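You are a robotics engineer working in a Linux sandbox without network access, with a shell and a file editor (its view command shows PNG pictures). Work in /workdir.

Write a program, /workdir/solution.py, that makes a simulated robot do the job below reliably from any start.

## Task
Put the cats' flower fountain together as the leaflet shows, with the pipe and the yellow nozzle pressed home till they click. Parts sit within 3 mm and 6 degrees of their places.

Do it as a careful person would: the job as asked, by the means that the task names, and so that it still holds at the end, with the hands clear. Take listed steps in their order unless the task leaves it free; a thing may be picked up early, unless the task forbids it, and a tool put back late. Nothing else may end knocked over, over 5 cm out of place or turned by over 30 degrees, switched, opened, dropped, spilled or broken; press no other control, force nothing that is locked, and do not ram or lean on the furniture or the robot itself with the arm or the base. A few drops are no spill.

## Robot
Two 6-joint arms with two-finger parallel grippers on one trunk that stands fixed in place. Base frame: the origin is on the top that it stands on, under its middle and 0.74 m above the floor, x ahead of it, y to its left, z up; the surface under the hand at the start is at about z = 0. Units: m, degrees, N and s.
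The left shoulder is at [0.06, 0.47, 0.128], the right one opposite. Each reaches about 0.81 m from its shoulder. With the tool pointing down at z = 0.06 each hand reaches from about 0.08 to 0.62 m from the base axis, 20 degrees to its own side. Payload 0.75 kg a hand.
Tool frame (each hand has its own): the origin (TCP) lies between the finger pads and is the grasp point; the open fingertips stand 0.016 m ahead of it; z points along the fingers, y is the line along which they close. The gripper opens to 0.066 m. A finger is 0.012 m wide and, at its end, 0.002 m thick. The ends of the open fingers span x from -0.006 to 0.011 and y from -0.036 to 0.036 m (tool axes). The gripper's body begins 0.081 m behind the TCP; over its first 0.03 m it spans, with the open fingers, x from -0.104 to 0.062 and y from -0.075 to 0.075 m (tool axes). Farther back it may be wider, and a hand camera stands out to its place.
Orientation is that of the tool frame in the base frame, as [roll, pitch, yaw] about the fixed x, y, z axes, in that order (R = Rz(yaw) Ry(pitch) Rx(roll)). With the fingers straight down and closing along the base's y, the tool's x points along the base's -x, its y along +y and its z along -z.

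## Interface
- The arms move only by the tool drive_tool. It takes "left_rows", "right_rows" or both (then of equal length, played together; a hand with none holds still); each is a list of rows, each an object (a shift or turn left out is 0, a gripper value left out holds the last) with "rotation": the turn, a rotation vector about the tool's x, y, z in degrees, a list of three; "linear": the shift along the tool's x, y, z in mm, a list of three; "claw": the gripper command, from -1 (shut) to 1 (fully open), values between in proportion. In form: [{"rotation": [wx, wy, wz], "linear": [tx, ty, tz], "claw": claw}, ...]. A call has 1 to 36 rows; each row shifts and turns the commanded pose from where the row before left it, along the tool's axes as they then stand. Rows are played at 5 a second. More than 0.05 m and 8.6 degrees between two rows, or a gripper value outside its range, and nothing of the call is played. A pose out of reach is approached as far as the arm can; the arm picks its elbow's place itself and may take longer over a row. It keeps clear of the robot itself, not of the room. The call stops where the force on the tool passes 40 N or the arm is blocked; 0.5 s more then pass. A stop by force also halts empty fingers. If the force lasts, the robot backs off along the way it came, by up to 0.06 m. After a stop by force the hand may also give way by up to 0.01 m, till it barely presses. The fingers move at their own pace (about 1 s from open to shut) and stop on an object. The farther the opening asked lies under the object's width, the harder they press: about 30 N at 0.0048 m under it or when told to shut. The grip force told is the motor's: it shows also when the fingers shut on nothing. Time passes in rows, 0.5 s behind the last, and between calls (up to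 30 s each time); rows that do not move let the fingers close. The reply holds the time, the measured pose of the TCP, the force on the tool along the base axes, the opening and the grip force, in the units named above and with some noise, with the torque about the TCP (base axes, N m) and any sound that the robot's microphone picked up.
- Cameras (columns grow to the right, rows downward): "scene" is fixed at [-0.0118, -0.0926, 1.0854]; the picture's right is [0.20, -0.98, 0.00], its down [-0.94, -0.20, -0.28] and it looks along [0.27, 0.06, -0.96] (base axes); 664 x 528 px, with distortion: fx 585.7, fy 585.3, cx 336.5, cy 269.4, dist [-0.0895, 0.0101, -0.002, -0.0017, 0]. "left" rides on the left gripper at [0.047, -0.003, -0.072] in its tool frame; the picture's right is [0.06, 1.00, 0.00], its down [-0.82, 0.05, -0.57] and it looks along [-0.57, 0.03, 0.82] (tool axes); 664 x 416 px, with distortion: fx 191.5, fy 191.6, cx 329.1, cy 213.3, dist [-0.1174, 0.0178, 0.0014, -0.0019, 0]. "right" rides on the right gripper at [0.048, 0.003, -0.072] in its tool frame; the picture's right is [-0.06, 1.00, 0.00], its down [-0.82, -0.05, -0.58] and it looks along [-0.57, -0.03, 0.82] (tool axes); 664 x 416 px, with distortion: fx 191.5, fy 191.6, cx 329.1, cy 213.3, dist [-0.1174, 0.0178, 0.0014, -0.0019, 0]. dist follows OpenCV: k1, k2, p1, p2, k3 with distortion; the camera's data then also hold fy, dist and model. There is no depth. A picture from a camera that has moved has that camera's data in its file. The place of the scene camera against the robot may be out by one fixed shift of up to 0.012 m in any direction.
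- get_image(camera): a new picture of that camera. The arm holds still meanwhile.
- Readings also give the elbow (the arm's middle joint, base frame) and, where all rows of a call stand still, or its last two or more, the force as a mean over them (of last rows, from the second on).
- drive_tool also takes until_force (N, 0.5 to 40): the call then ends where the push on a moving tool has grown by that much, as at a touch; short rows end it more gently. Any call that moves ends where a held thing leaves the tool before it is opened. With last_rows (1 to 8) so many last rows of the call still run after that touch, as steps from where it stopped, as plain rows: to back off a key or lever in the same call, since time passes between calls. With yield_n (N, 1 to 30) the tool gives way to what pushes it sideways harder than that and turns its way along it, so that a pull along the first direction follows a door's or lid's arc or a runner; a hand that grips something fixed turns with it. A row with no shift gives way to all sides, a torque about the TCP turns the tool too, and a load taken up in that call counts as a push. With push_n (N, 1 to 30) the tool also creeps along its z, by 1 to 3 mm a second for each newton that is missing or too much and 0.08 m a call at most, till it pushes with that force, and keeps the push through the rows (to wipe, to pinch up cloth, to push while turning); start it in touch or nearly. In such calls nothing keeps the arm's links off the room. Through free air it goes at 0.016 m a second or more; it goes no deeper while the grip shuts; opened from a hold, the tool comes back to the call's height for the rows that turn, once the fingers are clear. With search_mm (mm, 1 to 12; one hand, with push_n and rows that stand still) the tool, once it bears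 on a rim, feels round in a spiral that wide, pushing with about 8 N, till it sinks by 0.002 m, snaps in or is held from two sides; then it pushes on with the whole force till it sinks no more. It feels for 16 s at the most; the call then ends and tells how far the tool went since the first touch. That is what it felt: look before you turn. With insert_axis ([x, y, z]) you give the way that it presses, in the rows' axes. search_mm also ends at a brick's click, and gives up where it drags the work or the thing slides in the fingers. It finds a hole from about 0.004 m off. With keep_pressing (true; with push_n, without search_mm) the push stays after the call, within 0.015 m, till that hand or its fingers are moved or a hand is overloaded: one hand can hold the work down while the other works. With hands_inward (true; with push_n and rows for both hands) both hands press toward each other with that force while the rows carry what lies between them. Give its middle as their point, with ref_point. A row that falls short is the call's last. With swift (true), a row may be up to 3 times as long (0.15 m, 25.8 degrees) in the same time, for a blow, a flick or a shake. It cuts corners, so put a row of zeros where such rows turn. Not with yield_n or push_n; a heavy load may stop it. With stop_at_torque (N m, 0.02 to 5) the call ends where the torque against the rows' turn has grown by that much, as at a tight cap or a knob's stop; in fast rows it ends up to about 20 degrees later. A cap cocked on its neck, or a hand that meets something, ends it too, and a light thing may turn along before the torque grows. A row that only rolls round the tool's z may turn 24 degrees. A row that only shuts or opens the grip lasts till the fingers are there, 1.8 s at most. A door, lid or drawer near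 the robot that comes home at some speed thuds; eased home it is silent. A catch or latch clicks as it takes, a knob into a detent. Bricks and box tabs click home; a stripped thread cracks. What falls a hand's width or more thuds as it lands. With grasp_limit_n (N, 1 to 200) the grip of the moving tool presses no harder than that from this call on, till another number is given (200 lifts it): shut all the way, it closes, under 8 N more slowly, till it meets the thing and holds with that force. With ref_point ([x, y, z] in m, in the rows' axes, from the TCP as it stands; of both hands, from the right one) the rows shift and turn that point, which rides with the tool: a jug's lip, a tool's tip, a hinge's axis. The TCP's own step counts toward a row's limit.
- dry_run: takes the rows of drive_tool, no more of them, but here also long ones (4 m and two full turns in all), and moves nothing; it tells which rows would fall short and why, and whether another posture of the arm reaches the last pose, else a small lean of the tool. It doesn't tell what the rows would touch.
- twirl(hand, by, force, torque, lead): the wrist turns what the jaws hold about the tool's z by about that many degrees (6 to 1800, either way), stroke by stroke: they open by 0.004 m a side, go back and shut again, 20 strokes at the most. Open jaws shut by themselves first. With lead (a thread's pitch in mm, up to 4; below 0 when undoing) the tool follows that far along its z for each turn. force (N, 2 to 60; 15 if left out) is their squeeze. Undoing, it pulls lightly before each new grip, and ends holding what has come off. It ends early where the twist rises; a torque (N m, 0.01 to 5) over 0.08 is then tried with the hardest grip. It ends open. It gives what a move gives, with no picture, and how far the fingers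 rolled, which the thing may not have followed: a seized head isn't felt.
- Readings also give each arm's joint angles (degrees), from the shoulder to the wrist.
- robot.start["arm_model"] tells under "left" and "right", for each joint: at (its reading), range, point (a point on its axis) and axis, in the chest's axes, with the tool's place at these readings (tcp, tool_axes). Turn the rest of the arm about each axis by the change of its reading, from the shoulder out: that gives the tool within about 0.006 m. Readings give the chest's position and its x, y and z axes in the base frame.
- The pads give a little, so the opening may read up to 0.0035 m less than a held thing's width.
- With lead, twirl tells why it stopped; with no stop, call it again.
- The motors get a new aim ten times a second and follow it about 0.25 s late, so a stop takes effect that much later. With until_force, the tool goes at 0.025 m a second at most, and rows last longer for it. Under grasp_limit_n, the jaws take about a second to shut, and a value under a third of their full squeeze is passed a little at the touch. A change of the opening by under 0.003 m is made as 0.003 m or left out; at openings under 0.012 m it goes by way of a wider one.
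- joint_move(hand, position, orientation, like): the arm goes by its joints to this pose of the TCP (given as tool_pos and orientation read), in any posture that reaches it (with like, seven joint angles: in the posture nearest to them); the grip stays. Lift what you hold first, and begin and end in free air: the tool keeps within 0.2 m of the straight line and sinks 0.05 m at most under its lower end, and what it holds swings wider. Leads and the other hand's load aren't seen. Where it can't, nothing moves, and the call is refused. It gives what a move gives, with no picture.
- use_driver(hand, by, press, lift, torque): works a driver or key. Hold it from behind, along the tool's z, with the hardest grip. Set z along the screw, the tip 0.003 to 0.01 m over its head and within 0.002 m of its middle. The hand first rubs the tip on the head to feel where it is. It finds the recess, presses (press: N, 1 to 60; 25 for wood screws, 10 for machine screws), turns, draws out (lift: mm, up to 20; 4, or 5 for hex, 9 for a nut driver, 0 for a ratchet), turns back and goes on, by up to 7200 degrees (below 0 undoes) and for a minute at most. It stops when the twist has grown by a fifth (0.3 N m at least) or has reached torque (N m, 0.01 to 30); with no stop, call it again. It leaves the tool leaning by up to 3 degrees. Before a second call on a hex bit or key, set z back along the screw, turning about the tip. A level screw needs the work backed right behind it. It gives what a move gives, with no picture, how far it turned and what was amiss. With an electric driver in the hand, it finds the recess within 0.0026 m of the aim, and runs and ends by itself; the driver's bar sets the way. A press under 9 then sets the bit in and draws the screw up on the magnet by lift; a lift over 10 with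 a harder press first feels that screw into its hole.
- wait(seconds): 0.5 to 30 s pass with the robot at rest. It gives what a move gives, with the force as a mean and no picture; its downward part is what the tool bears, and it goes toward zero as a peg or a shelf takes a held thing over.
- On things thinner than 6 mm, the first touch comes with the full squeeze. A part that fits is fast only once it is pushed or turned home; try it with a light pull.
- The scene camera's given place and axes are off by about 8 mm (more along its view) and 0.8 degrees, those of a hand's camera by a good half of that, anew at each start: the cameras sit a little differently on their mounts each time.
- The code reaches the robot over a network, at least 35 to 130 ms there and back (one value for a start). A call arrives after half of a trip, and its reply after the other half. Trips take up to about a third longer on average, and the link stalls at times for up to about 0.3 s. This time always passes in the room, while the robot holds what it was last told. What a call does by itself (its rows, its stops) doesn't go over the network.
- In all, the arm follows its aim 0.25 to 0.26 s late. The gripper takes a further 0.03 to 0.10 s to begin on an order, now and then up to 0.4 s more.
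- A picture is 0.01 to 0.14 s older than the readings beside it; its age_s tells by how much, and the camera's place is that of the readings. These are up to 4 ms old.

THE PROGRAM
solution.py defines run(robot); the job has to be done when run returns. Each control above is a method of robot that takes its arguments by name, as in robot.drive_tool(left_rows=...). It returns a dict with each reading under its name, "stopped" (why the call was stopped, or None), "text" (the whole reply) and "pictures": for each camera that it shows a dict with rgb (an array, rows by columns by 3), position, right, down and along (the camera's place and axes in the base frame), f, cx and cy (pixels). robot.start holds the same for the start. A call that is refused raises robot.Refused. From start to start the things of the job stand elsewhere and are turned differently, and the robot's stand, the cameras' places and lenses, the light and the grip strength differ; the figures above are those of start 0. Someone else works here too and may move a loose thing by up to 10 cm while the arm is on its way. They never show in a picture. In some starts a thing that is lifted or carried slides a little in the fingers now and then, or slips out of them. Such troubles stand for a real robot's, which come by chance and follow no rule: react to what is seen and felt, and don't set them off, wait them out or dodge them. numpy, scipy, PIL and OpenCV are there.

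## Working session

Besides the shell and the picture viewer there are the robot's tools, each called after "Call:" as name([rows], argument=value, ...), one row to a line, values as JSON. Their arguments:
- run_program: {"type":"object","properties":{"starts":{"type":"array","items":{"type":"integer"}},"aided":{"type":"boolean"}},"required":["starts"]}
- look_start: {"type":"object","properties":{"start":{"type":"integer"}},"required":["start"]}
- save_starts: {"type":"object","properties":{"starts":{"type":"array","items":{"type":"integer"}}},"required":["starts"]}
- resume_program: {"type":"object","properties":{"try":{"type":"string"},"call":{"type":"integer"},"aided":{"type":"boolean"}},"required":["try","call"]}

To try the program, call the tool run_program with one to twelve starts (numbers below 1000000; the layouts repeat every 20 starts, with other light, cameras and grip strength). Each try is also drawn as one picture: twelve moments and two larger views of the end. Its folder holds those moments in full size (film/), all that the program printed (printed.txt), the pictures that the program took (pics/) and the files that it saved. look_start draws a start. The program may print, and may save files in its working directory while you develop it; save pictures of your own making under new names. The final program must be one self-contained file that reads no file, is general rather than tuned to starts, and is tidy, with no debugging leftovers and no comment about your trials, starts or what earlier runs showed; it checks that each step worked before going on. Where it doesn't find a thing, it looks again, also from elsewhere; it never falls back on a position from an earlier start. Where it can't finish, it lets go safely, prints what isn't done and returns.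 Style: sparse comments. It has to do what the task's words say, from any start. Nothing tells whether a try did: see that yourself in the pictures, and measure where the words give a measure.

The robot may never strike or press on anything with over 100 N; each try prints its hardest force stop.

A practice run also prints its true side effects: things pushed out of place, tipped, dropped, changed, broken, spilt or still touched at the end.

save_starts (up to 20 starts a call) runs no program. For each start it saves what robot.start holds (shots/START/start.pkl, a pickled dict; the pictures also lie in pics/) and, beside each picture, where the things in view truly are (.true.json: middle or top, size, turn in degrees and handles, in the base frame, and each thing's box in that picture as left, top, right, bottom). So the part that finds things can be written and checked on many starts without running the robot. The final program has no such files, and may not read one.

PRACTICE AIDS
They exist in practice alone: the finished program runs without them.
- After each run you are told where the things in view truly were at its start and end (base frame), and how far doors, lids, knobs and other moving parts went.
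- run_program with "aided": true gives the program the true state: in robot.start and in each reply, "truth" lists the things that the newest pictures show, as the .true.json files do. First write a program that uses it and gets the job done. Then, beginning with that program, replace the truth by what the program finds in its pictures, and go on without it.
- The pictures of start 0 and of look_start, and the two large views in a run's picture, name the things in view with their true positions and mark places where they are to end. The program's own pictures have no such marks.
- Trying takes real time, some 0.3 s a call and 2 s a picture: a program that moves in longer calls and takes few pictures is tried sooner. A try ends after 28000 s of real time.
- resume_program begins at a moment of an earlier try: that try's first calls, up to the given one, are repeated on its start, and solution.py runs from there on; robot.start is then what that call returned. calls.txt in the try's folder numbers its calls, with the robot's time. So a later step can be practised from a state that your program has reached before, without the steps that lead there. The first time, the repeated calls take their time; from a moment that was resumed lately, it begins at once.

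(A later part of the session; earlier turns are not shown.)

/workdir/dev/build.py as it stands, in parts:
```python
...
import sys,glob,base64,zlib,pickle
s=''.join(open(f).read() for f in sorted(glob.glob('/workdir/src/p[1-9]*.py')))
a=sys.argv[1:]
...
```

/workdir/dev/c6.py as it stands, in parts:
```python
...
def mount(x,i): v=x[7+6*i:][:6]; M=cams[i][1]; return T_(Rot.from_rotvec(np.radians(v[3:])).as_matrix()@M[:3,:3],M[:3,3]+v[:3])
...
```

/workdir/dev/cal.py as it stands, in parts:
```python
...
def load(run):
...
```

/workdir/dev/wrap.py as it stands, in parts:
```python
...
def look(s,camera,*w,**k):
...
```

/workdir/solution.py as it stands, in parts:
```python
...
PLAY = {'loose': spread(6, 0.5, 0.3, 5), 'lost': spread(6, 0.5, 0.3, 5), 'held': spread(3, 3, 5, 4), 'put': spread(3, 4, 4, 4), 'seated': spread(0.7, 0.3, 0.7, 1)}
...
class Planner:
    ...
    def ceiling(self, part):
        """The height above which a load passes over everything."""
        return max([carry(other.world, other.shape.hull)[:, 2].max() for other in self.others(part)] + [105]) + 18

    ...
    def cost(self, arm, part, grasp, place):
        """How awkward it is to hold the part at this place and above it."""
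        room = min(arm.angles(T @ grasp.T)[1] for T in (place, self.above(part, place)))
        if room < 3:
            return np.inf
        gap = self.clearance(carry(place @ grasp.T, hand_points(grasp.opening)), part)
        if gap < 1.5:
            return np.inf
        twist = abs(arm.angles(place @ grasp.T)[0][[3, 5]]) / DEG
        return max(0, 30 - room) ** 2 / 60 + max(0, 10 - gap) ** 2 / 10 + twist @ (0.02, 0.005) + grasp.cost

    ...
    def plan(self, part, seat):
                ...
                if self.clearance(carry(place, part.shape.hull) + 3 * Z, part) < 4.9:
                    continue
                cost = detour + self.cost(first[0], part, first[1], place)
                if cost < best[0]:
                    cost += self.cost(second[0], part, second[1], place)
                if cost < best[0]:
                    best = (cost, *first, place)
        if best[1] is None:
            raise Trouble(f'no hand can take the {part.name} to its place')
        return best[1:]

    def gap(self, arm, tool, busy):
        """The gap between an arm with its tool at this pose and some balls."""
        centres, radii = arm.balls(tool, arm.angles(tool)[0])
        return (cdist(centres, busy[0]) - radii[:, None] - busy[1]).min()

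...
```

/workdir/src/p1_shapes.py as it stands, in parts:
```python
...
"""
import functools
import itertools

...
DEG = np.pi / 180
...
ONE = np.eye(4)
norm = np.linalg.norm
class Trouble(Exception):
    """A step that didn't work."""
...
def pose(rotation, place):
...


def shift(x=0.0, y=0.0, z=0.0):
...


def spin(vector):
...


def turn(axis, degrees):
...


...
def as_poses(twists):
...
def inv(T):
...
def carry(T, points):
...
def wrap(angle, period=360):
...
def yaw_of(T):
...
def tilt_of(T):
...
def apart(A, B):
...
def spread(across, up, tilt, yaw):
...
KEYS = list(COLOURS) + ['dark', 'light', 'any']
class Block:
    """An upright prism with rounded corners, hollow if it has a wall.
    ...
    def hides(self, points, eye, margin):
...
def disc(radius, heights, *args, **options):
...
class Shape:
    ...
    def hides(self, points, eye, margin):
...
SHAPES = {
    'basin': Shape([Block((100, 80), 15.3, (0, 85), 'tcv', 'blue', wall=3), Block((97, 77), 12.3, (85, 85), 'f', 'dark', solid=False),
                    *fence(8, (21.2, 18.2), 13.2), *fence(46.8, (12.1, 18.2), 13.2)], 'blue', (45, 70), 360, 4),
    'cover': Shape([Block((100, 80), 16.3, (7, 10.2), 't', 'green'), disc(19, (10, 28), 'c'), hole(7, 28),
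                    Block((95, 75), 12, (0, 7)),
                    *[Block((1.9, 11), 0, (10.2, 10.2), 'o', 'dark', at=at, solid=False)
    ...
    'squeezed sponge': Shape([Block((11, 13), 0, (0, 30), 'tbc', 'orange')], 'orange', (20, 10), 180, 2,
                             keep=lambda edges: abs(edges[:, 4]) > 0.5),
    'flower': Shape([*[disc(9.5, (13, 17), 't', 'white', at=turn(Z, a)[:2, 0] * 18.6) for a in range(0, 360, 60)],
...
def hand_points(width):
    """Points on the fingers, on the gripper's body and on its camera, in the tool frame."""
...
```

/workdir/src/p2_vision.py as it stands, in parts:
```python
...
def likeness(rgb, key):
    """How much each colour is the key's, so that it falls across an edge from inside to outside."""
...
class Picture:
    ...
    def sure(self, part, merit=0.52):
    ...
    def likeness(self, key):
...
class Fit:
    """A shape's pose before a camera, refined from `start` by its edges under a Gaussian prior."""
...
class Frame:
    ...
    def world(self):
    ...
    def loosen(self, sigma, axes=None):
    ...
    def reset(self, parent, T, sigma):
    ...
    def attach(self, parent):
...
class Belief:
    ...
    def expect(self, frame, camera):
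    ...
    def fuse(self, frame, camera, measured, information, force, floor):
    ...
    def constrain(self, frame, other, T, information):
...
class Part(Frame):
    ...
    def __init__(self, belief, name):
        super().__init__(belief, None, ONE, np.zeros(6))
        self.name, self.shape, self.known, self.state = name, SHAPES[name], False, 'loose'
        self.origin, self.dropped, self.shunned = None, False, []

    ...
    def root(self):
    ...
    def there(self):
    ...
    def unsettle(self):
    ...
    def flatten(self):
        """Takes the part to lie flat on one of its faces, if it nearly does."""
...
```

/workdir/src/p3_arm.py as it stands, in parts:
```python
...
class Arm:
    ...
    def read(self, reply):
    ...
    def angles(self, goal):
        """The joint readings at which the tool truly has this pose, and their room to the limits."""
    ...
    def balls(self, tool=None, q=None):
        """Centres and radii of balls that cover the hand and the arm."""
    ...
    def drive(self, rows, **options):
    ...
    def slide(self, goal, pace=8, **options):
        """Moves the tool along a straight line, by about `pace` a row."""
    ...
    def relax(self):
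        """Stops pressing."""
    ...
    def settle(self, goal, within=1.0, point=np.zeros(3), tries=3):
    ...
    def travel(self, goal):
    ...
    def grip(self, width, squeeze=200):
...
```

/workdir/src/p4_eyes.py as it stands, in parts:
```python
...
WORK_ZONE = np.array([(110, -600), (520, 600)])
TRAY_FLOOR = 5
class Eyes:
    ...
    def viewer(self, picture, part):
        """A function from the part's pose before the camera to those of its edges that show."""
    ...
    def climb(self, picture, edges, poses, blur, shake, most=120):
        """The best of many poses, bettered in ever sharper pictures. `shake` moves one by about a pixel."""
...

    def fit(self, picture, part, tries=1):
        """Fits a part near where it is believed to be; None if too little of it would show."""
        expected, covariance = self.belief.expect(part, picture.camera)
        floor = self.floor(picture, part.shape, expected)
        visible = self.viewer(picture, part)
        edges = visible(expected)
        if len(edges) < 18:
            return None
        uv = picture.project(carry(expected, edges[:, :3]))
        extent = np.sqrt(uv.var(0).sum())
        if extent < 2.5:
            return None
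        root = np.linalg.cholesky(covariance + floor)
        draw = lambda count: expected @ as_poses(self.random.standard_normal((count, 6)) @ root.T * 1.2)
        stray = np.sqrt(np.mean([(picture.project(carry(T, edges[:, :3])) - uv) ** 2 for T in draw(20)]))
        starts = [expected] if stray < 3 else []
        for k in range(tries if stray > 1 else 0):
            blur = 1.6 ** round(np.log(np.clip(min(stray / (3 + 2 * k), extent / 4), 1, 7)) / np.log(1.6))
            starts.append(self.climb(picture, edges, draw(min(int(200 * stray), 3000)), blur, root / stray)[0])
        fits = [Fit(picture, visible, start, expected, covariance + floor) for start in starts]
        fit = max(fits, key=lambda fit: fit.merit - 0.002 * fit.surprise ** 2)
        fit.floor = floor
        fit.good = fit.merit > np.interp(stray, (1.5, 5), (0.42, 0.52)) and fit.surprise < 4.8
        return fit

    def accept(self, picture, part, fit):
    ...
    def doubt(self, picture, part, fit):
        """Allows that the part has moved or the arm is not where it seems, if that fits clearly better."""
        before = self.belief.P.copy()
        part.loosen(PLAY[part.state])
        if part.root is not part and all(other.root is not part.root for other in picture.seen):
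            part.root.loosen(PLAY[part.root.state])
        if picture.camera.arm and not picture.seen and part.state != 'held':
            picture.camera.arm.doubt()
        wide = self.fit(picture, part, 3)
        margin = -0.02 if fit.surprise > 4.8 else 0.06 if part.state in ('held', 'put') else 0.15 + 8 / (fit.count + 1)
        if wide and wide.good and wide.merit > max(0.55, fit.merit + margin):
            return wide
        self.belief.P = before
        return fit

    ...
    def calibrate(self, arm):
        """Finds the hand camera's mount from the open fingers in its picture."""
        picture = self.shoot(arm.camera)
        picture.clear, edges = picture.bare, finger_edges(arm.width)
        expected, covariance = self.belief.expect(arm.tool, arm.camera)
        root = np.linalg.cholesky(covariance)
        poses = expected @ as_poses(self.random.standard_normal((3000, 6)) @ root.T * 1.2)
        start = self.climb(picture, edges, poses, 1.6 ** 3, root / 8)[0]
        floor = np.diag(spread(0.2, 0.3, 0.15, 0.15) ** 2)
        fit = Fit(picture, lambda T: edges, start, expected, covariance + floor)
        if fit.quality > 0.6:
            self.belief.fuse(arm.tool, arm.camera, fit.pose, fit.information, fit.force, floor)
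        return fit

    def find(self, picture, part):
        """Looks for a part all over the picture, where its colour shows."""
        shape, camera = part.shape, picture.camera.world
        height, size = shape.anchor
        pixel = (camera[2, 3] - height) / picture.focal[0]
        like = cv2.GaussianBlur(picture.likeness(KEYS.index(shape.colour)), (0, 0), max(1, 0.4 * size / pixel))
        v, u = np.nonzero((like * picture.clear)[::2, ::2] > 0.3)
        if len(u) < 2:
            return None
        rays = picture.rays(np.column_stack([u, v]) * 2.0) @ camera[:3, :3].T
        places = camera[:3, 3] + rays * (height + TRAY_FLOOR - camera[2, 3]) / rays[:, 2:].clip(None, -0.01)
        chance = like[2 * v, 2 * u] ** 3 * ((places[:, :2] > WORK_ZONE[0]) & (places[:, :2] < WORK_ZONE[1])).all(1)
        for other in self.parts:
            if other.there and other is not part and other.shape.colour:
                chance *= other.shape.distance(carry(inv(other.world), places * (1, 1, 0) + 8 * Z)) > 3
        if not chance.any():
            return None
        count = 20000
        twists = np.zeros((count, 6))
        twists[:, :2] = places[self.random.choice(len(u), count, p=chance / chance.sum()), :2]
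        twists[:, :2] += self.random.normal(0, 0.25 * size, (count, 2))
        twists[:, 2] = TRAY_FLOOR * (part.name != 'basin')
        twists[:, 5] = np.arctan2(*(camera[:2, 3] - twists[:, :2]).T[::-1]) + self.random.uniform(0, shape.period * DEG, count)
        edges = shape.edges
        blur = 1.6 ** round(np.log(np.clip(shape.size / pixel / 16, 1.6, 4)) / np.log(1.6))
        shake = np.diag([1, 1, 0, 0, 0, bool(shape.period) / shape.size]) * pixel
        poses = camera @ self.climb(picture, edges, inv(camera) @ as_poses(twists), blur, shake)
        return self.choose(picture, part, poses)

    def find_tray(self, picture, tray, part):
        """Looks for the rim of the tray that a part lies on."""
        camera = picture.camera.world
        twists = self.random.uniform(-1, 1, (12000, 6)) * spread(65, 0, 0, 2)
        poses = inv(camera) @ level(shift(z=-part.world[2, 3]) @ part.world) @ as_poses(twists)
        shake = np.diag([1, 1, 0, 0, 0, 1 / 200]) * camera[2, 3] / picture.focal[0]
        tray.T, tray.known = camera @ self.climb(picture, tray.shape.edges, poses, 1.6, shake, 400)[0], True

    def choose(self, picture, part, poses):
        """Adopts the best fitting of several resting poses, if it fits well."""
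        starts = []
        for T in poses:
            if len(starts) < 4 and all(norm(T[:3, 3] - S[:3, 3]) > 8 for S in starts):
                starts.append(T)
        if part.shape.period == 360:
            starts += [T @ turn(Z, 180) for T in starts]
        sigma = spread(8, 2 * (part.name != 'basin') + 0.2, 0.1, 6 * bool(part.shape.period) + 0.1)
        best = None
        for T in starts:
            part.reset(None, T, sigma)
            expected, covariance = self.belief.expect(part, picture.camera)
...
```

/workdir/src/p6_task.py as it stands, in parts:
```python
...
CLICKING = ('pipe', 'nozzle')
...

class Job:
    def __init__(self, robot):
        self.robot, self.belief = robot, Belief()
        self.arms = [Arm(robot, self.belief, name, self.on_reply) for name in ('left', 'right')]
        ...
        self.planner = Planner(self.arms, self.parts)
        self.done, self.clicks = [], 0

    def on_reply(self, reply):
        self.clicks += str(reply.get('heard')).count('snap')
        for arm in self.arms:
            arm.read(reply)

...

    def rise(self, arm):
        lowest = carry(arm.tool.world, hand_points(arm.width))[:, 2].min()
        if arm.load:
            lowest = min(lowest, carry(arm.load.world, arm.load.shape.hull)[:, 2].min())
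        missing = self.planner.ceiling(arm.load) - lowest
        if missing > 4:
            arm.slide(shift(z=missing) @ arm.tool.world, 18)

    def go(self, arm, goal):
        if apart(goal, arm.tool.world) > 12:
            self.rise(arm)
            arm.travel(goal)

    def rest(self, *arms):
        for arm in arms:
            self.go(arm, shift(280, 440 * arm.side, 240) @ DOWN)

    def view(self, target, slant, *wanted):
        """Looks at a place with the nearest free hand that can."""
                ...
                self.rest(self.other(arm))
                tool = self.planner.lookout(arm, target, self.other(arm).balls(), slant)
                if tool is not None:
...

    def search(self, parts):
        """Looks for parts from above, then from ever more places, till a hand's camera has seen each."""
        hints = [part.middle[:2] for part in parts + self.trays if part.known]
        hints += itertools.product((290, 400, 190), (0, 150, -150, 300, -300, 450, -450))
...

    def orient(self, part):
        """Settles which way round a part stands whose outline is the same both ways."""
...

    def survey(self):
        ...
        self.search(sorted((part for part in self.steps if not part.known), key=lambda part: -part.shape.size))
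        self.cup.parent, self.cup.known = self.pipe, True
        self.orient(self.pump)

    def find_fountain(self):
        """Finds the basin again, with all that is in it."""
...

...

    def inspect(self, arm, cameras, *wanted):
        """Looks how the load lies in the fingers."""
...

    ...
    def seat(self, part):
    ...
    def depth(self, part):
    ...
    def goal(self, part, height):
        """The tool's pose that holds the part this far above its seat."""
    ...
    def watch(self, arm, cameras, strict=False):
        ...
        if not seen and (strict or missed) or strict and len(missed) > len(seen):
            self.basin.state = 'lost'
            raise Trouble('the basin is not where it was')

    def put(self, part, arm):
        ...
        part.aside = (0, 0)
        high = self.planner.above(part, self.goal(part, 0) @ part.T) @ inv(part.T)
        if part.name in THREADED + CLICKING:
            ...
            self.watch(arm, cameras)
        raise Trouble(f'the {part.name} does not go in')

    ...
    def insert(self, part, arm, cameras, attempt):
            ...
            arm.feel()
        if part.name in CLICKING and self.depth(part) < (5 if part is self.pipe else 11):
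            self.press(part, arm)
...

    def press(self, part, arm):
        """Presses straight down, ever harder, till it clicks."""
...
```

```bash
cd /workdir; python3 - <<'E'
def sub(f,a,b,n=1):
    p='/workdir/src/'+f; s=open(p).read(); assert s.count(a)>=1,(f,a); assert n!=1 or s.count(a)==1,(f,a,s.count(a)); open(p,'w').write(s.replace(a,b))
f='p4_eyes.py'
sub(f,'''    def fit(self, picture, part, tries=1):
        """Fits a part near where it is believed to be; None if too little of it would show."""
        expected, covariance = self.belief.expect(part, picture.camera)
        floor = self.floor(picture, part.shape, expected)
        visible = self.viewer(picture, part)
        edges = visible(expected)
''','''    def fit(self, picture, part, tries=1):
        return self.match(picture, part.shape, self.viewer(picture, part), *self.belief.expect(part, picture.camera), tries)

    def match(self, picture, shape, visible, expected, covariance, tries=1):
        """Fits a shape near where it is expected; None if too little of it would show."""
        floor, edges = self.floor(picture, shape, expected), visible(expected)
''')
sub(f,'''        part.loosen(PLAY[part.state])
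        if part.root is not part and all(other.root is not part.root for other in picture.seen):
            part.root.loosen(PLAY[part.root.state])
''','''        part.unsettle()
        if part.root is not part and all(other.root is not part.root for other in picture.seen):
            part.root.unsettle()
''')
sub(f,'''        margin = -0.02 if fit.surprise > 4.8 else 0.06 if part.state in ('held', 'put') else 0.15 + 8 / (fit.count + 1)
        if wide and wide.good and wide.merit > max(0.55, fit.merit + margin):
            return wide
''','''        if wide and wide.good and wide.merit > 0.55:
            margin = 0.05 + 0.01 * wide.surprise ** 2 if part.state in ('held', 'put') else 0.15 + 8 / (fit.count + 1)
            if wide.merit > fit.merit + (margin if fit.surprise < 4.8 else -0.02):
                return wide
''')
sub(f,'''            self.belief.fuse(arm.tool, arm.camera, fit.pose, fit.information, fit.force, floor)
        return fit
''','''            self.belief.fuse(arm.tool, arm.camera, fit.pose, fit.information, fit.force, floor)
''')
s=open('/workdir/src/'+f).read()
a,b,c=s.index('    def find(self'),s.index('    def find_tray'),s.index('    def choose')
tray=s[b:c]
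s=s[:a]+tray+'''    def clues(self, picture, part, rest, lost):
        """The rays through a part's colour, for each mm that they fall, and how likely each is to hit it."""
        shape, camera = part.shape, picture.camera.world
        eye, drop = camera[:3, 3], camera[2, 3] - TRAY_FLOOR - carry(rest, shape.anchor[0] * Z)[2]
        blur = max(1, 0.4 * shape.anchor[1] * picture.focal[0] / drop)
        like = cv2.GaussianBlur(picture.likeness(KEYS.index(shape.colour)), (0, 0), blur) * picture.clear
        v, u = np.nonzero(like[::2, ::2] > 0.3)
        if len(u) < 2:
            return None, np.zeros(1)
        rays = picture.rays(np.column_stack([u, v]) * 2.0) @ camera[:3, :3].T
        rays /= (-rays[:, 2:]).clip(0.01)
        places = (eye + rays * drop)[:, :2]
        chance = like[2 * v, 2 * u] ** 3 * ((places > WORK_ZONE[0]) & (places < WORK_ZONE[1])).all(1)
        if lost is not None:
            chance *= 0.01 + np.exp(-0.5 * (norm(places - lost[:2], axis=1) / 80) ** 2)
        for other in self.parts:
            if other.there and other is not part and other.shape.colour:
                local = inv(other.world)
                if lost is None:
                    chance *= other.shape.distance(carry(local, np.insert(places, 2, 8, 1))) > 3
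                elif other.shape.colour == shape.colour:
                    chance *= ~other.shape.hides(carry(local, eye + rays * eye[2]), carry(local, eye), 2)
        return rays, chance

    def propose(self, picture, part, rest=ONE, lost=None, count=20000):
        """A few likely poses of a part that lies like `rest`; if `lost` at some place, also askew on other things."""
        shape, camera = part.shape, picture.camera.world
        eye, (height, size) = camera[:3, 3], shape.anchor
        rays, chance = self.clues(picture, part, rest, lost)
        if not chance.any():
            return []
        rays = rays[self.random.choice(len(rays), count, p=chance / chance.sum())]
        yaws = np.arctan2(-rays[:, 1], -rays[:, 0]) + self.random.uniform(0, shape.period if rest is ONE else 360, count) * DEG
        poses, floors = as_poses(np.outer(yaws, (0, 0, 0, 0, 0, 1))) @ rest, TRAY_FLOOR * (part.name != 'basin')
        shake = np.diag([1, 1, 0, 0, 0, bool(shape.period) / shape.size])
        if lost is not None:
            tilts = self.random.standard_normal((count, 6)) * spread(0, 0, 12, 0) * self.random.integers(0, 2, (count, 1))
            over_basin = norm((lost - self.parts[0].middle)[:2]) < 150 + shape.size
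            poses, floors = as_poses(tilts) @ poses, self.random.uniform(0, 95 if over_basin else 12, count)
            shake = np.diag([1, 1, 1, 1 / shape.size, 1 / shape.size, bool(shape.period) / shape.size])
        poses[:, 2, 3] = floors - (poses[:, 2, :3] @ shape.hull.T).min(1)
        patch = height * poses[:, :3, 2]
        poses[:, :2, 3] = (eye + rays * (eye[2] - poses[:, 2, 3] - patch[:, 2])[:, None] - patch)[:, :2]
        poses[:, :2, 3] += self.random.normal(0, 0.25 * size, (count, 2))
        pixel = (eye[2] - height) / picture.focal[0]
        blur = 1.6 ** round(np.log(np.clip(shape.size / pixel / 16, 1.6, 4)) / np.log(1.6))
        best = []
        for T in camera @ self.climb(picture, shape.edges, inv(camera) @ poses, blur, shake * pixel):
            if len(best) < 4 and all(norm(T[:3, 3] - other[:3, 3]) > 8 for other in best):
                best.append(T)
        if rest is ONE and shape.period == 360:
            return best + [T @ turn(Z, 180) for T in best]
        if rest is not ONE and not shape.period:
            return best + [T @ shift(*shape.middle) @ pose(spin(rest[2, :3] * np.pi), 0) @ shift(*-shape.middle) for T in best]
        return best

    def find(self, picture, part):
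        """Looks for a part that stands as it was laid out, and adopts the best pose if it fits well."""
        sigma = spread(8, 2 * (part.name != 'basin') + 0.2, 0.1, 6 * bool(part.shape.period) + 0.1)
        best = None
        for T in self.propose(picture, part):
            part.reset(None, T, sigma)
            expected, covariance = self.belief.expect(part, picture.camera)
            floor = self.floor(picture, part.shape, expected)
            fit = Fit(picture, self.viewer(picture, part), expected, expected, covariance + floor)
            fit.floor, fit.start = floor, T
            if best is None or fit.merit > best.merit:
                best = fit
        part.known = best is not None and best.merit > 0.5
        if part.known:
            part.reset(None, best.start, sigma)
            self.accept(picture, part, best)
        return best

    def guess(self, picture, part, lost):
        """Merits and poses of a lost part, lying on any of its sides; the best first."""
        camera, visible = picture.camera.world, self.viewer(picture, part)
        guesses = []
        for rest in part.shape.rests:
            starts = [inv(camera) @ T for T in self.propose(picture, part, rest, lost)]
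            fits = [Fit(picture, visible, T, T, np.diag(spread(4, 4, 5, 5) ** 2)) for T in starts]
            guesses += [(fit.merit, camera @ fit.pose) for fit in sorted(fits, key=lambda fit: -fit.merit)[:3]]
        return sorted((guess for guess in guesses if guess[0] > 0.4), key=lambda guess: -guess[0])

    def judge(self, part, views, T):
        """How well a guess holds up in several views, and the pose that they agree on."""
        covariance, merits = np.diag(spread(10, 10, 8, 8) ** 2), []
        for picture, camera, visible in views * 2:
            fit = self.match(picture, part.shape, visible, inv(camera) @ T, covariance)
            merits.append(fit.merit if fit else 0.35)
            if fit and fit.good:
                T = camera @ fit.pose
                covariance = np.linalg.inv(np.linalg.inv(covariance) + fit.information) + np.diag(spread(1.2, 1.2, 0.7, 0.7) ** 2)
        return np.mean(merits[len(views):]), T
'''
open('/workdir/src/'+f,'w').write(s)
E
cat > src/p5_plan.py <<'E'


# ---------------------------------------------------------------- planning

DOWN = turn(Y, 180)
ROUND = range(0, 360, 15)
LEANS = (-10, 0, 10, 20, 30, 38, 45)
ALL_LEANS = sorted({*LEANS, *range(-180, 180, 15), -52, -38, 52})

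# Heights of the grip on the part, the best first, and its width by the hand's yaw.
GRIPS = {
    'pump': ((24,), {0: 34, 90: 40, 180: 34, 270: 40}),
    'sponge': ((26,), {0: 34, 90: 22, 180: 34, 270: 22}),
    'pipe': ((38, 52, 66, 82), dict.fromkeys(ROUND, 12)),
    'holder': ((21,), dict.fromkeys(ROUND, 27)),
    'filter': ((19.5,), {0: 27, 90: 13, 180: 27, 270: 13}),
    'cover': ((22,), dict.fromkeys(ROUND, 38)),
    'flower': ((15,), dict.fromkeys(range(0, 360, 60), 50)),
    'nozzle': ((12,), dict.fromkeys(ROUND, 21.6)),
}
# The robot's trunk and shoulders, and the room behind the work, where the leaflet stands.
FIXTURES = [disc(50, (0, 400)), *[disc(r, (0, h), at=(60, y)) for y in (470, -470) for r, h in ((100, 40), (65, 200))],
            Block((100, 900), 0, (0, 60), at=(625, 0)), Block((100, 900), 0, (0, 280), at=(660, 0))]


class Grasp:
    """A way to hold a part; `depth` is how far the fingertips reach past the place that they grip."""

    def __init__(self, part, height, yaw, lean, depth):
        heights, widths = GRIPS[part.name]
        self.height, self.yaw, self.lean, self.depth, self.width = height, yaw, lean, depth, widths[yaw]
        self.opening, self.squeeze = min(66, self.width + 14), 8 if part.name == 'sponge' else 200
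        self.sound = depth == 8 and lean in LEANS and not (part.name == 'sponge' and yaw % 180)
        self.cost = (height - heights[0]) / 12 + (8 - depth)
        self.pad = np.array([2.5, 0, 16 - depth])
        self.T = shift(z=height) @ turn(Z, yaw) @ turn(Y, -lean) @ DOWN @ shift(*-self.pad)

    def suits(self, part, place):
        """Whether the hand comes from above and stays over what the part lies on."""
        tool = place @ self.T
        return (tool[2, 2] < -0.45 and abs(tool[2, 1]) < 0.4
                and carry(tool, hand_points(self.opening))[:, 2].min() > part.shape.lowest(place) + 0.3)


class Planner:
    def __init__(self, arms, parts):
        self.arms, self.parts = arms, parts

    def others(self, part):
        return [other for other in self.parts if other.known and other is not part and other.state != 'held']

    def clearance(self, points, part):
        gaps = [block.distance(points).min() for block in FIXTURES] + [points[:, 2].min() + 2]
        for other in self.others(part):
            local = carry(inv(other.world), points)
            near = local[norm(local - other.shape.middle, axis=1) < other.shape.size + 15]
            if len(near):
                gaps.append(other.shape.distance(near).min())
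            if other.name == 'tray':
                # Other people's things may stand beyond it.
                y = other.world[1, 3]
                gaps.append(np.maximum(abs(y) + 168 - np.sign(y) * points[:, 1], points[:, 2] - 90).min())
        return min(gaps)

    def ceiling(self, part):
        """The height above which a load passes over everything."""
        return max([carry(other.world, other.shape.hull)[:, 2].max() for other in self.others(part)] + [105]) + 18

    def above(self, part, place, hold):
        """The tool's pose over a place, when it has the pose `hold` on the part."""
        lowest = min(part.shape.lowest(place), carry(place @ hold, hand_points(66))[:, 2].min() + 10)
        return shift(z=max(25, self.ceiling(part) - lowest)) @ place @ hold

    def cost(self, arm, part, grasp, place):
        """How awkward it is to hold the part at this place and above it."""
        tool = place @ grasp.T
        q, room = arm.angles(tool)
        if room < 3 or (room := min(room, arm.angles(self.above(part, place, grasp.T))[1])) < 3:
            return np.inf
        gap = self.clearance(carry(tool, hand_points(grasp.opening)), part)
        if gap < 1.5:
            return np.inf
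        askew = (180 - tilt_of(tool)) / 25 + 20 * abs(tool[2, 1]) + abs(q[[3, 5]]) @ (0.02, 0.005) / DEG
        return max(0, 30 - room) ** 2 / 60 + max(0, 10 - gap) ** 2 / 10 + askew + grasp.cost

    @staticmethod
    def dislike(arm, part, grasp):
        return sum(15 for other, T in part.shunned if other is arm and apart(T, grasp.T) < 30)

    @staticmethod
    def grasps(part):
        fallen = tilt_of(part.world) > 7 or part.state == 'held' and not part.grasp.sound
        ways = itertools.product(*GRIPS[part.name], *((ALL_LEANS, (8, 5, 3)) if fallen else (LEANS, [8])))
        grasps = {way: Grasp(part, *way) for way in ways}
        return {way: g for way, g in grasps.items() if part.shape.distance(carry(g.T, hand_points(g.opening))).min() > 0.5}

    def depots(self, part, rest):
        """Free places where a part can be put down."""
        places = (shift(x, y) @ turn(Z, yaw) @ rest
                  for x, y, yaw in itertools.product(range(150, 300, 30), range(-200, 201, 40), range(0, 360, 30)))
        free = [place for place in places if self.clearance(carry(place, part.shape.hull) + 3 * Z, part) > 4.9]
        return free + [part.origin] * (part.state == 'held' and rest is ONE and tilt_of(part.origin) < 3)

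    def plan(self, part, seat):
        """An arm, a grasp, where to take the part, and whether that is its seat or a place to take it anew."""
        grasps, turns = self.grasps(part), range(0, 360, part.shape.period or 15)

        def put(arm, grasp, place):
            if (grasp.sound or part.name == 'pipe') and grasp.suits(part, place):
                return self.cost(arm, part, grasp, place) + self.dislike(arm, part, grasp)
            return np.inf

        @functools.cache
        def put_square(arm, way):
            return put(arm, grasps[way], seat) if way in grasps else np.inf

        def finish(arm, g):
            return min(put_square(arm, (g.height, (g.yaw + yaw) % 360, g.lean, g.depth)) for yaw in turns)

        if part.state == 'held':
            arm = self.arms[part is self.arms[1].load]
            part.grasp.T, picks = inv(part.T), {(arm, part.grasp): 4}
            options = [(put(arm, part.grasp, place), arm, part.grasp, place, True)
                       for place in (seat @ turn(Z, yaw) for yaw in turns)]
        else:
            picks = {(arm, g): self.cost(arm, part, g, part.world) + self.dislike(arm, part, g)
                     for g in grasps.values() if g.suits(part, part.world) for arm in self.arms}
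            picks = {pick: cost for pick, cost in picks.items() if cost < np.inf}
            options = [(cost + finish(*pick), *pick, seat, True) for pick, cost in picks.items()]
        best = min(options, key=lambda option: option[0], default=(np.inf,))
        for rest in part.shape.rests:
            firsts = [pick for pick in picks if pick[1].suits(part, rest)]
            if not firsts or rest is ONE and part.name == 'pipe' and not part.shunned:
                continue
            first = min(firsts, key=picks.get)
            if picks[first] + (8 if rest is ONE else 16) > best[0]:
                continue
            seconds = {(arm, g): finish(arm, g) for g in grasps.values() if g.suits(part, rest) for arm in self.arms}
            if rest is not ONE and part.name != 'pipe':
                seconds = {(arm, g): min(cost, 20 + g.cost) + 8 for (arm, g), cost in seconds.items() if g.suits(part, ONE)}
            second = min(seconds, key=seconds.get, default=None)
            detour = picks[first] + seconds.get(second, np.inf) + 8
            for place in self.depots(part, rest) if detour < best[0] else []:
                if rest is ONE and part.name == 'pipe' and place is not part.origin:
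                    continue
                cost = detour + self.cost(first[0], part, first[1], place)
                if cost < best[0]:
                    cost += self.cost(second[0], part, second[1], place)
                if cost < best[0]:
                    best = (cost, *first, place, False)
        if best[0] == np.inf:
            raise Trouble(f'no hand can take the {part.name} to its place')
        return best[1:]

    def gap(self, arm, tool, busy):
        """The gap between an arm with its tool at this pose and some balls."""
        centres, radii = arm.balls(tool, arm.angles(tool)[0])
        return (cdist(centres, busy[0]) - radii[:, None] - busy[1]).min()

    def lookout(self, arm, target, busy, slant, side=0):
        """A pose from which a hand sees the target from about this slant and side without being in the way."""
        bearing = np.arctan2(*(target - arm.joints.shoulder)[1::-1]) / DEG
        best = (np.inf, None)
        for aside, pitch, distance in itertools.product(range(-45, 46, 15), (-8, 0, 8, 16), (210, 240, 280, 330)):
            view = shift(*target) @ turn(Z, bearing + aside) @ turn(Y, -slant - pitch) @ shift(z=distance)
            tool = view @ turn(Y, 14) @ DOWN @ shift(*-arm.mount[:3, 3])
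            cost = distance / 20 + abs(aside - side) / 15 + abs(pitch) / 6
            if (cost < best[0] and tool[2, 3] > self.ceiling(None) + 20 and arm.angles(tool)[1] > 8
                    and self.gap(arm, tool, busy) > 30 and self.clearance(carry(tool, hand_points(66)), None) > 30):
                best = (cost, tool)
        return best[1]
E
```

```text
(no output)
```

```bash
cd /workdir; wc -l src/*.py; grep -n 'def ' src/p4_eyes.py src/p5_plan.py | cut -c1-110; diff src/p6_task.py src_old/p6_task.py && echo p6 unchanged
```

```text
  301 src/p1_shapes.py
  291 src/p2_vision.py
  247 src/p3_arm.py
  259 src/p4_eyes.py
  171 src/p5_plan.py
  393 src/p6_task.py
 1662 total
src/p4_eyes.py:10:    def __init__(self, robot, belief, arms, parts):
src/p4_eyes.py:16:    def shoot(self, camera):
src/p4_eyes.py:25:    def viewer(self, picture, part):
src/p4_eyes.py:32:        def in_line(points, centres, radii):
src/p4_eyes.py:38:        def visible(T):
src/p4_eyes.py:51:    def climb(self, picture, edges, poses, blur, shake, most=120):
src/p4_eyes.py:67:    def floor(picture, shape, T):
src/p4_eyes.py:76:    def fit(self, picture, part, tries=1):
src/p4_eyes.py:79:    def match(self, picture, shape, visible, expected, covariance, tries=1):
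src/p4_eyes.py:101:    def accept(self, picture, part, fit):
src/p4_eyes.py:105:    def doubt(self, picture, part, fit):
src/p4_eyes.py:121:    def look(self, camera, *wanted):
src/p4_eyes.py:136:    def turned(self, picture, part):
src/p4_eyes.py:145:    def calibrate(self, arm):
src/p4_eyes.py:158:    def find_tray(self, picture, tray, part):
src/p4_eyes.py:166:    def clues(self, picture, part, rest, lost):
src/p4_eyes.py:190:    def propose(self, picture, part, rest=ONE, lost=None, count=20000):
src/p4_eyes.py:222:    def find(self, picture, part):
src/p4_eyes.py:240:    def guess(self, picture, part, lost):
src/p4_eyes.py:250:    def judge(self, part, views, T):
src/p5_plan.py:29:    def __init__(self, part, height, yaw, lean, depth):
src/p5_plan.py:38:    def suits(self, part, place):
src/p5_plan.py:46:    def __init__(self, arms, parts):
src/p5_plan.py:49:    def others(self, part):
src/p5_plan.py:52:    def clearance(self, points, part):
src/p5_plan.py:65:    def ceiling(self, part):
src/p5_plan.py:69:    def above(self, part, place, hold):
src/p5_plan.py:74:    def cost(self, arm, part, grasp, place):
src/p5_plan.py:87:    def dislike(arm, part, grasp):
src/p5_plan.py:91:    def grasps(part):
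src/p5_plan.py:97:    def depots(self, part, rest):
src/p5_plan.py:104:    def plan(self, part, seat):
src/p5_plan.py:108:        def put(arm, grasp, place):
src/p5_plan.py:114:        def put_square(arm, way):
src/p5_plan.py:117:        def finish(arm, g):
src/p5_plan.py:155:    def gap(self, arm, tool, busy):
src/p5_plan.py:160:    def lookout(self, arm, target, busy, slant, side=0):
p6 unchanged
```

```bash
cd /workdir; python3 - <<'E'
def sub(f,a,b,n=1):
    p='/workdir/src/'+f; s=open(p).read(); assert s.count(a)>=1,(f,a); assert n!=1 or s.count(a)==1,(f,a,s.count(a)); open(p,'w').write(s.replace(a,b))
def cut(f,a,b,new):
    p='/workdir/src/'+f; s=open(p).read(); i=s.index(a); j=s.index(b,i) if b else len(s); open(p,'w').write(s[:i]+new+s[j:])
f='p5_plan.py'
sub(f,"        for rest in part.shape.rests:\n","        # The pipe is never stood on the table, where it would topple.\n        for rest in part.shape.rests[part.name == 'pipe':]:\n")
sub(f,"if not firsts or rest is ONE and part.name == 'pipe' and not part.shunned:","if not firsts:")
sub(f,"""                if rest is ONE and part.name == 'pipe' and place is not part.origin:
                    continue
""","")
sub(f,"sum(15 for other","sum(25 for other")
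sub('p1_shapes.py',"keep=lambda edges: abs(edges[:, 4]) > 0.5),","keep=lambda edges: abs(edges[:, 4]) > 0.5, falls=[X]),")
sub('p2_vision.py',"self.origin, self.dropped, self.shunned = None, False, []","self.origin, self.grasp, self.dropped, self.shunned = None, None, False, []")
f='p6_task.py'
cut(f,"ASIDE = ","\n\nclass Job","""ASIDE = [(0, 0), (0, 0), (1.3, 0), (-1.3, 0), (0, 1.3), (0, -1.3)]
LOOKOUTS = [np.array([x, y, 10]) for x in (290, 400, 190) for y in (0, 150, -150, 300, -300, 450, -450)]
""")
sub(f,"self.done, self.clicks = [], 0","self.done, self.clicks, self.adrift = [], 0, False")
sub(f,"""        self.clicks += str(reply.get('heard')).count('snap')
""","""        heard = str(reply.get('heard'))
        self.clicks += heard.count('snap') - heard.count('pop')
""")
cut(f,"    def rise(self","    def rest(self","""    def rise(self, arm):
        missing = self.planner.ceiling(arm.load) - arm.lowest(arm.tool.world)
        if missing > 4:
            self.check(arm, arm.slide(shift(z=missing) @ arm.tool.world, 18))

    def go(self, arm, goal):
        if apart(goal, arm.tool.world) > 12:
            self.rise(arm)
            self.check(arm, arm.travel(goal))

    def check(self, arm, reply):
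        if reply['stopped']:
            arm.drive([{}] * 5)
        self.check_grip(arm)
        if reply['stopped']:
            raise Trouble(f'the {arm.name} arm was {reply["stopped"]}')

""")
sub(f,"def view(self, target, slant, *wanted):","def view(self, target, slant, *wanted, side=0):")
sub(f,"self.other(arm).balls(), slant)","self.other(arm).balls(), slant, side)")
cut(f,"        hints = [part.middle[:2]","    def orient","""        hints = [tray.middle for tray in self.trays if tray.known] + LOOKOUTS
        views = [(target, slant) for slant in (12, 32) for target in hints]
        self.rest(*self.arms)
        picture = self.eyes.look(self.eyes.scene)
        for _ in range(len(views)):
            for part in parts:
                if not part.known:
                    self.eyes.find(picture, part)
            parts = [part for part in parts if not (picture.camera.arm and picture.sure(part))]
            if not parts:
                return
            found = [part for part in parts if part.known]
            target, slant = (found[0].middle, 12) if found else views.pop(0)
            picture = self.view(target, slant, *found)
            if found and found[0] not in picture.seen:
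                found[0].known = False
        raise Trouble('not found: ' + ', '.join(part.name for part in parts))

""")
sub(f,"        self.cup.parent, self.cup.known = self.pipe, True\n","        self.cup.parent, self.cup.known = self.pipe, True\n        self.cup.attach(None)\n")
cut(f,"    def find_fountain","    def inspect","""    def recover(self, part):
        \"\"\"Finds a part that has fallen or was moved, however it lies.\"\"\"
        lost = np.append(part.middle[:2], 30)
        self.rest(*self.arms)
        for target in [None, lost] + sorted(LOOKOUTS, key=lambda target: norm(target - lost)):
            picture = self.eyes.look(self.eyes.scene) if target is None else self.view(target, 10)
            guesses = self.eyes.guess(picture, part, lost)
            if guesses and guesses[0][0] > 0.5 and self.confirm(part, guesses):
                return
        raise Trouble(f'the {part.name} is nowhere to be seen')

    def confirm(self, part, guesses):
        \"\"\"Looks at the best guess from three sides, and adopts the pose that suits all views.\"\"\"
        middle, views = part.shape.middle, []
        target = carry(guesses[0][1], middle)
        for slant, side in ((5, 0), (28, -40), (28, 40)):
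            picture = self.view(target, slant, side=side)
            guesses = guesses if views else guesses + self.eyes.guess(picture, part, target)
            views.append((picture, picture.camera.world, self.eyes.viewer(picture, part)))
        verdicts = [self.eyes.judge(part, views, T) for _, T in guesses if norm((carry(T, middle) - target)[:2]) < 100]
        upright = 0.04 if part.dropped else 0.12
        merit, T = max(verdicts, key=lambda verdict: verdict[0] + upright * (tilt_of(verdict[1]) < 10))
        part.known = merit > 0.5
        if part.known:
            part.reset(None, T, spread(2.5, 2.5, 3, 3))
            self.eyes.look(picture.camera, part)
            part.flatten()
        return part.known

    def find_fountain(self):
        \"\"\"Finds the basin again, with all that is in it.\"\"\"
        top = self.cover if self.cover in self.done else self.basin
        self.rest(*self.arms)
        for slant in (12, 25, 5, 35):
            self.basin.loosen(spread(40, 0, 0, 12))
            self.eyes.look(self.eyes.scene, top)
            if self.view(self.basin.middle, slant, top).sure(top):
                self.adrift = False
                return
        raise Trouble('the basin is nowhere to be seen')

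    # Taking

    def fetch(self, part):
        \"\"\"Takes a part and lifts it.\"\"\"
        arm, grasp, *_ = self.planner.plan(part, self.seat(part))
        self.rest(self.other(arm))
        self.go(arm, self.planner.above(part, part.world, grasp.T))
        arm.grip(grasp.opening)
        try:
            self.approach(arm, part, grasp)
            arm.grip(0, grasp.squeeze)
            if not 0.55 * grasp.width < arm.width < grasp.width + 5:
                arm.grip(grasp.opening)
                raise Trouble(f'the grip on the {part.name} failed')
        except Trouble:
            if part.known:
                part.shunned.append((arm, grasp.T))
            self.rise(arm)
            self.lose(part)
            raise
        self.hold(arm, part, grasp)
        arm.slide(shift(z=25) @ arm.tool.world, 5)
        self.inspect(arm, [arm.camera])
        self.rise(arm)

    def approach(self, arm, part, grasp):
        \"\"\"Brings the open fingers down round a part, looking on the way.\"\"\"
        seen, lift = False, (arm.tool.world - part.world @ grasp.T)[2, 3]
        for k, height in enumerate((min(45, lift), 12, 0)):
            picture = self.eyes.look(arm.camera, part)
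            seen |= part in picture.seen
            if part in picture.missed or k and not seen:
                part.known = False
                raise Trouble(f'the {part.name} is not where it was')
            reply = arm.slide(shift(z=height) @ part.world @ grasp.T, 12 if height else 5)
            if reply['stopped'] or arm.force[2] > 15:
                raise Trouble(f'the hand is blocked over the {part.name}')
        self.eyes.look(arm.camera, part)
        arm.settle(part.world @ grasp.T, 1.2, grasp.pad)
        if grasp.depth < 8:
            arm.slide(shift(z=-2) @ part.world @ grasp.T, 1, touching=True)
        self.eyes.look(arm.camera, part)

    def hold(self, arm, part, grasp):
        \"\"\"Closing has centred the part between the fingers and set it square to them.\"\"\"
        arm.load, arm.held_width = part, arm.width
        part.state, part.grasp, part.origin = 'held', grasp, part.world
        if part.name == 'sponge' and not grasp.yaw % 180:
            part.shape = SHAPES['squeezed sponge']
        part.attach(arm.tool)
        part.loosen(spread(0.7, 0.5, 1.5, 1.5))
        closing, pad = grasp.T[:3, 1], carry(grasp.T, grasp.pad)
        ways = [np.append(closing, np.cross(pad, closing)) / 0.2, np.append((0, 0, 0), np.cross(Z, closing)) / (0.5 * DEG)]
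        if len(GRIPS[part.name][1]) < len(ROUND):
            ways.append(np.append((0, 0, 0), Z) / (0.7 * DEG))
        self.belief.constrain(part, arm.tool, inv(grasp.T), np.transpose(ways) @ ways)

    def lose(self, part):
        part.attach(None)
        part.state, part.known, part.shape = 'loose', False, SHAPES[part.name]

    def check_grip(self, arm):
        if arm.load and arm.width < 0.6 * arm.held_width:
            part, arm.load = arm.load, None
            part.dropped = True
            self.lose(part)
            raise Trouble(f'the {part.name} has slipped out of the fingers')

""")
E
```

```text
(no output)
```

```bash
cd /workdir; python3 - <<'E'
def sub(f,a,b,n=1):
    p='/workdir/src/'+f; s=open(p).read(); assert s.count(a)>=1,(f,a); assert n!=1 or s.count(a)==1,(f,a,s.count(a)); open(p,'w').write(s.replace(a,b))
def cut(f,a,b,new):
    p='/workdir/src/'+f; s=open(p).read(); i=s.index(a); j=s.index(b,i) if b else len(s); open(p,'w').write(s[:i]+new+s[j:])
f='p6_task.py'
sub(f,"            self.basin.state = 'lost'\n","            self.adrift = True\n")
sub(f,"high = self.planner.above(part, self.goal(part, 0) @ part.T) @ inv(part.T)","high = self.planner.above(part, self.goal(part, 0) @ part.T, inv(part.T))")
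sub(f,"        raise Trouble(f'the {part.name} does not go in')","        part.shunned.append((arm, inv(part.T)))\n        raise Trouble(f'the {part.name} does not go in')")
cut(f,"        if part.name in CLICKING and self.depth(part) <",None,'''        if part.name in CLICKING and part.grasp.sound and self.depth(part) < (5 if part is self.pipe else 11):
            if not self.clicked(part):
                arm.press(self.goal(part, 0), lambda: self.clicked(part))
            part.loosen(spread(0.5, 1.5, 1.5, 1))
            self.inspect(arm, cameras)
            return self.clicked(part)
        self.inspect(arm, cameras)
        return self.clicked(part) or self.depth(part) < 2.8

    def clicked(self, part):
        return part.name in CLICKING and self.clicks > CLICKING.index(part.name)

    def release(self, arm, parent):
        part, opening = arm.load, arm.load.grasp.opening
        arm.relax()
        arm.load = None
        part.attach(parent)
        part.loosen(spread(0.7, 1, 1, 1.5))
        part.state, part.shape = 'put', SHAPES[part.name]
        for _ in range(3):
            arm.grip(opening)
            if arm.width > opening - 4:
                break
            arm.grip(part.grasp.width + 1)
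            arm.slide(shift(z=4) @ arm.tool.world, 2)
        arm.slide(shift(z=30) @ arm.tool.world, 6)
        part.loosen(spread(0.5, 0.7, 0.7, 1))
        pictures = [self.eyes.look(arm.camera, part)]
        self.rise(arm)
        return pictures + [self.eyes.look(arm.camera, part)]

    def set_down(self, part, arm, place):
        self.rest(self.other(arm))
        self.go(arm, self.planner.above(part, place, inv(part.T)))
        self.inspect(arm, [arm.camera])
        arm.slide(shift(z=8) @ place @ inv(part.T), 12)
        arm.slide(shift(z=-2) @ place @ inv(part.T), 2, touching=True)
        self.check_grip(arm)
        self.release(arm, None)
        part.flatten()
        part.state = 'loose'

    # Checking

    def astray(self, part):
        T, period = inv(self.seat(part)) @ part.world, part.shape.period
        return (norm(T[:2, 3]) > 3.5 or abs(T[2, 3]) > 2.2 or tilt_of(T) > (2.2 if part.shape.size > 60 else 4.5)
                or bool(period) and abs(wrap(yaw_of(T), period)) > 4.5)

    def shown_seated(self, part, pictures):
        """Whether the pictures show the part in its place; in doubt, more are taken."""
        for slant in (25, 45):
            if any(picture.sure(part) for picture in pictures) and not self.astray(part):
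                break
            pictures = pictures + [self.view(part.middle, slant, part)]
        if not any(part in picture.seen for picture in pictures):
            self.lose(part)
        return part.known and not self.astray(part)

    def seated(self, part, pictures):
        """Whether the part is home, by its click if it has one; if so, that is added to the belief."""
        if not (self.clicked(part) if part.name in CLICKING else self.shown_seated(part, pictures)):
            return False
        T = shift(*(inv(self.basin.world) @ self.seat(part))[:3, 3]) @ turn(Z, yaw_of(part.T))
        sigma = spread(1.3, 0.4, 1 if part.name in CLICKING else 0.4, 1e3)
        if not part.known or self.astray(part):
            part.reset(self.basin, T, spread(1.3, 1, 1.5, 1))
        self.belief.constrain(part, self.basin, T, np.diag(sigma ** -2))
        part.state, part.known = 'seated', True
        return True

    def advance(self, part):
        """Takes the part one step nearer to its place; True once it sits there."""
        for arm in self.arms:
            self.check_grip(arm)
        if self.clicked(part):
            for arm in self.arms:
                if arm.load:
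                    self.release(arm, self.basin)
            return self.seated(part, [])
        if self.adrift:
            self.find_fountain()
        if not part.known:
            self.recover(part)
        if part.state != 'held':
            self.fetch(part)
        seat = self.seat(part)
        arm, _, place, home = self.planner.plan(part, seat)
        if not home:
            self.set_down(part, arm, place)
            return False
        part.turned = yaw_of(place) - yaw_of(seat)
        return self.seated(part, self.put(part, arm))

    def install(self, part):
        for _ in range(12):
            try:
                if self.advance(part):
                    return self.done.append(part)
            except Trouble as trouble:
                print(f'Trouble with the {part.name}: {trouble}.')
        raise Trouble(f'the {part.name} would not go into its place')

    def work(self):
        self.survey()
        for part in self.steps:
            self.install(part)

    def withdraw(self):
        """Puts back what a hand still holds, and takes both hands away."""
        for arm in self.arms:
            with contextlib.suppress(Trouble):
                if arm.load:
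                    self.set_down(arm.load, arm, arm.load.origin)
        for arm in self.arms:
            with contextlib.suppress(Trouble):
                self.rest(arm)


def run(robot):
    job = Job(robot)
    try:
        job.work()
    except (Trouble, robot.Refused, np.linalg.LinAlgError) as trouble:
        print(f'Stopped: {trouble}. Not in place:', ', '.join(part.name for part in job.steps if part not in job.done))
    else:
        print('The fountain is put together.')
    job.withdraw()
''')
sub('p1_shapes.py',"import functools\n","import contextlib\nimport functools\n")
E
grep -n 'PAD\|arm.grasp\|PLAY\[' src/*.py; python3 -m pyflakes --version 2>/dev/null; cat dev/lib.py | head -30; cat dev/tr.sh
```

```text
src/p2_vision.py:283:        self.loosen(self.PLAY[self.state], axes)
import glob,pickle,json,sys,time
for f in sorted(glob.glob('/workdir/src/p[1-9]*.py')): exec(compile(open(f).read(),f,'exec'))
from mont import *
np.set_printoptions(precision=2,suppress=True,linewidth=220,floatmode='fixed',sign=' ')
NAMES={'fountain basin':'basin','fountain pump':'pump','intake sponge':'sponge','filter holder':'holder','carbon filter':'filter','fountain cover':'cover','fountain flower':'flower','riser pipe':'pipe','yellow nozzle':'nozzle','flower fountain tray':'tray'}
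def truth_list(things): return [(NAMES[t['name']],shift(t['centre'][0]*1000,t['centre'][1]*1000,t['foot_top_z'][0]*1000)@turn(Z,t['yaw'])) for t in things if t['name'] in NAMES]
def truth_of(i):
    tr={}
    for c in ('scene','left','right'):
        for t in json.load(open(f'/workdir/shots/{i}/pics/000_{c}.true.json'))['things']: tr[t['name'],tuple(t['centre'])]=t
    return truth_list(tr.values())
def miss(part,tl):
    c=[T for n,T in tl if n==part.name]
    if not c: return None
    W=part.world; T=min(c,key=lambda T:norm(T[:3,3]-W[:3,3]))
    return np.r_[W[:3,3]-T[:3,3],wrap(yaw_of(W)-yaw_of(T),part.shape.period) if part.shape.period else 0]
def overlay(pic,fits,scale=2,box=None):
    im=cv2.resize(pic.rgb[...,::-1].clip(0,255).astype(np.uint8),None,fx=scale,fy=scale,interpolation=cv2.INTER_CUBIC)
    for f in fits:
        if f is None or not f.count: continue
        for u,m in zip(pic.project(carry(f.pose,f.edges[:,:3])),f.met): cv2.circle(im,tuple((((u+.5)*scale-.5)*16).astype(int)),14,(255,0,255) if m>.3 else (0,0,255),-1,cv2.LINE_AA,4)
    return im if box is None else im[box[1]*scale:box[3]*scale,box[0]*scale:box[2]*scale]
#!/bin/bash
# tr.sh run from to keep-regex : trace lines by call number, only the fits of the named parts
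python3 - "$@" <<'P'
import sys,re,glob
run=glob.glob('/workdir/runs/'+sys.argv[1])[0]; a,b=int(sys.argv[2]),int(sys.argv[3]); keep=sys.argv[4].split(',') if len(sys.argv)>4 else None; n=0
for l in open(run+'/trace.txt'):
    m=re.match(r'#(\d+)',l)
    if m: n=int(m.group(1))
    if not a<=n<=b or re.match(r'(left|right|chest)',l): continue
    if keep: l=re.sub(r' (bas|pum|spo|pip|hol|fil|cov|flo|noz)[:!][\d./]+(\([^)]*\))?',lambda m:m.group(0) if m.group(1) in keep else '',l)
    l=re.sub(r"'insert_axis': \[[^]]*\]",'',l).replace("; the commanded pose is now the measured one",'').replace("{'grasp_limit_n': 200}",'grip'); l=re.sub(r"'stopped in row[^}]*","",l); l=re.sub(r' +',' ',l).replace('[ ','[')
    print(l.rstrip()[:300])
P
```

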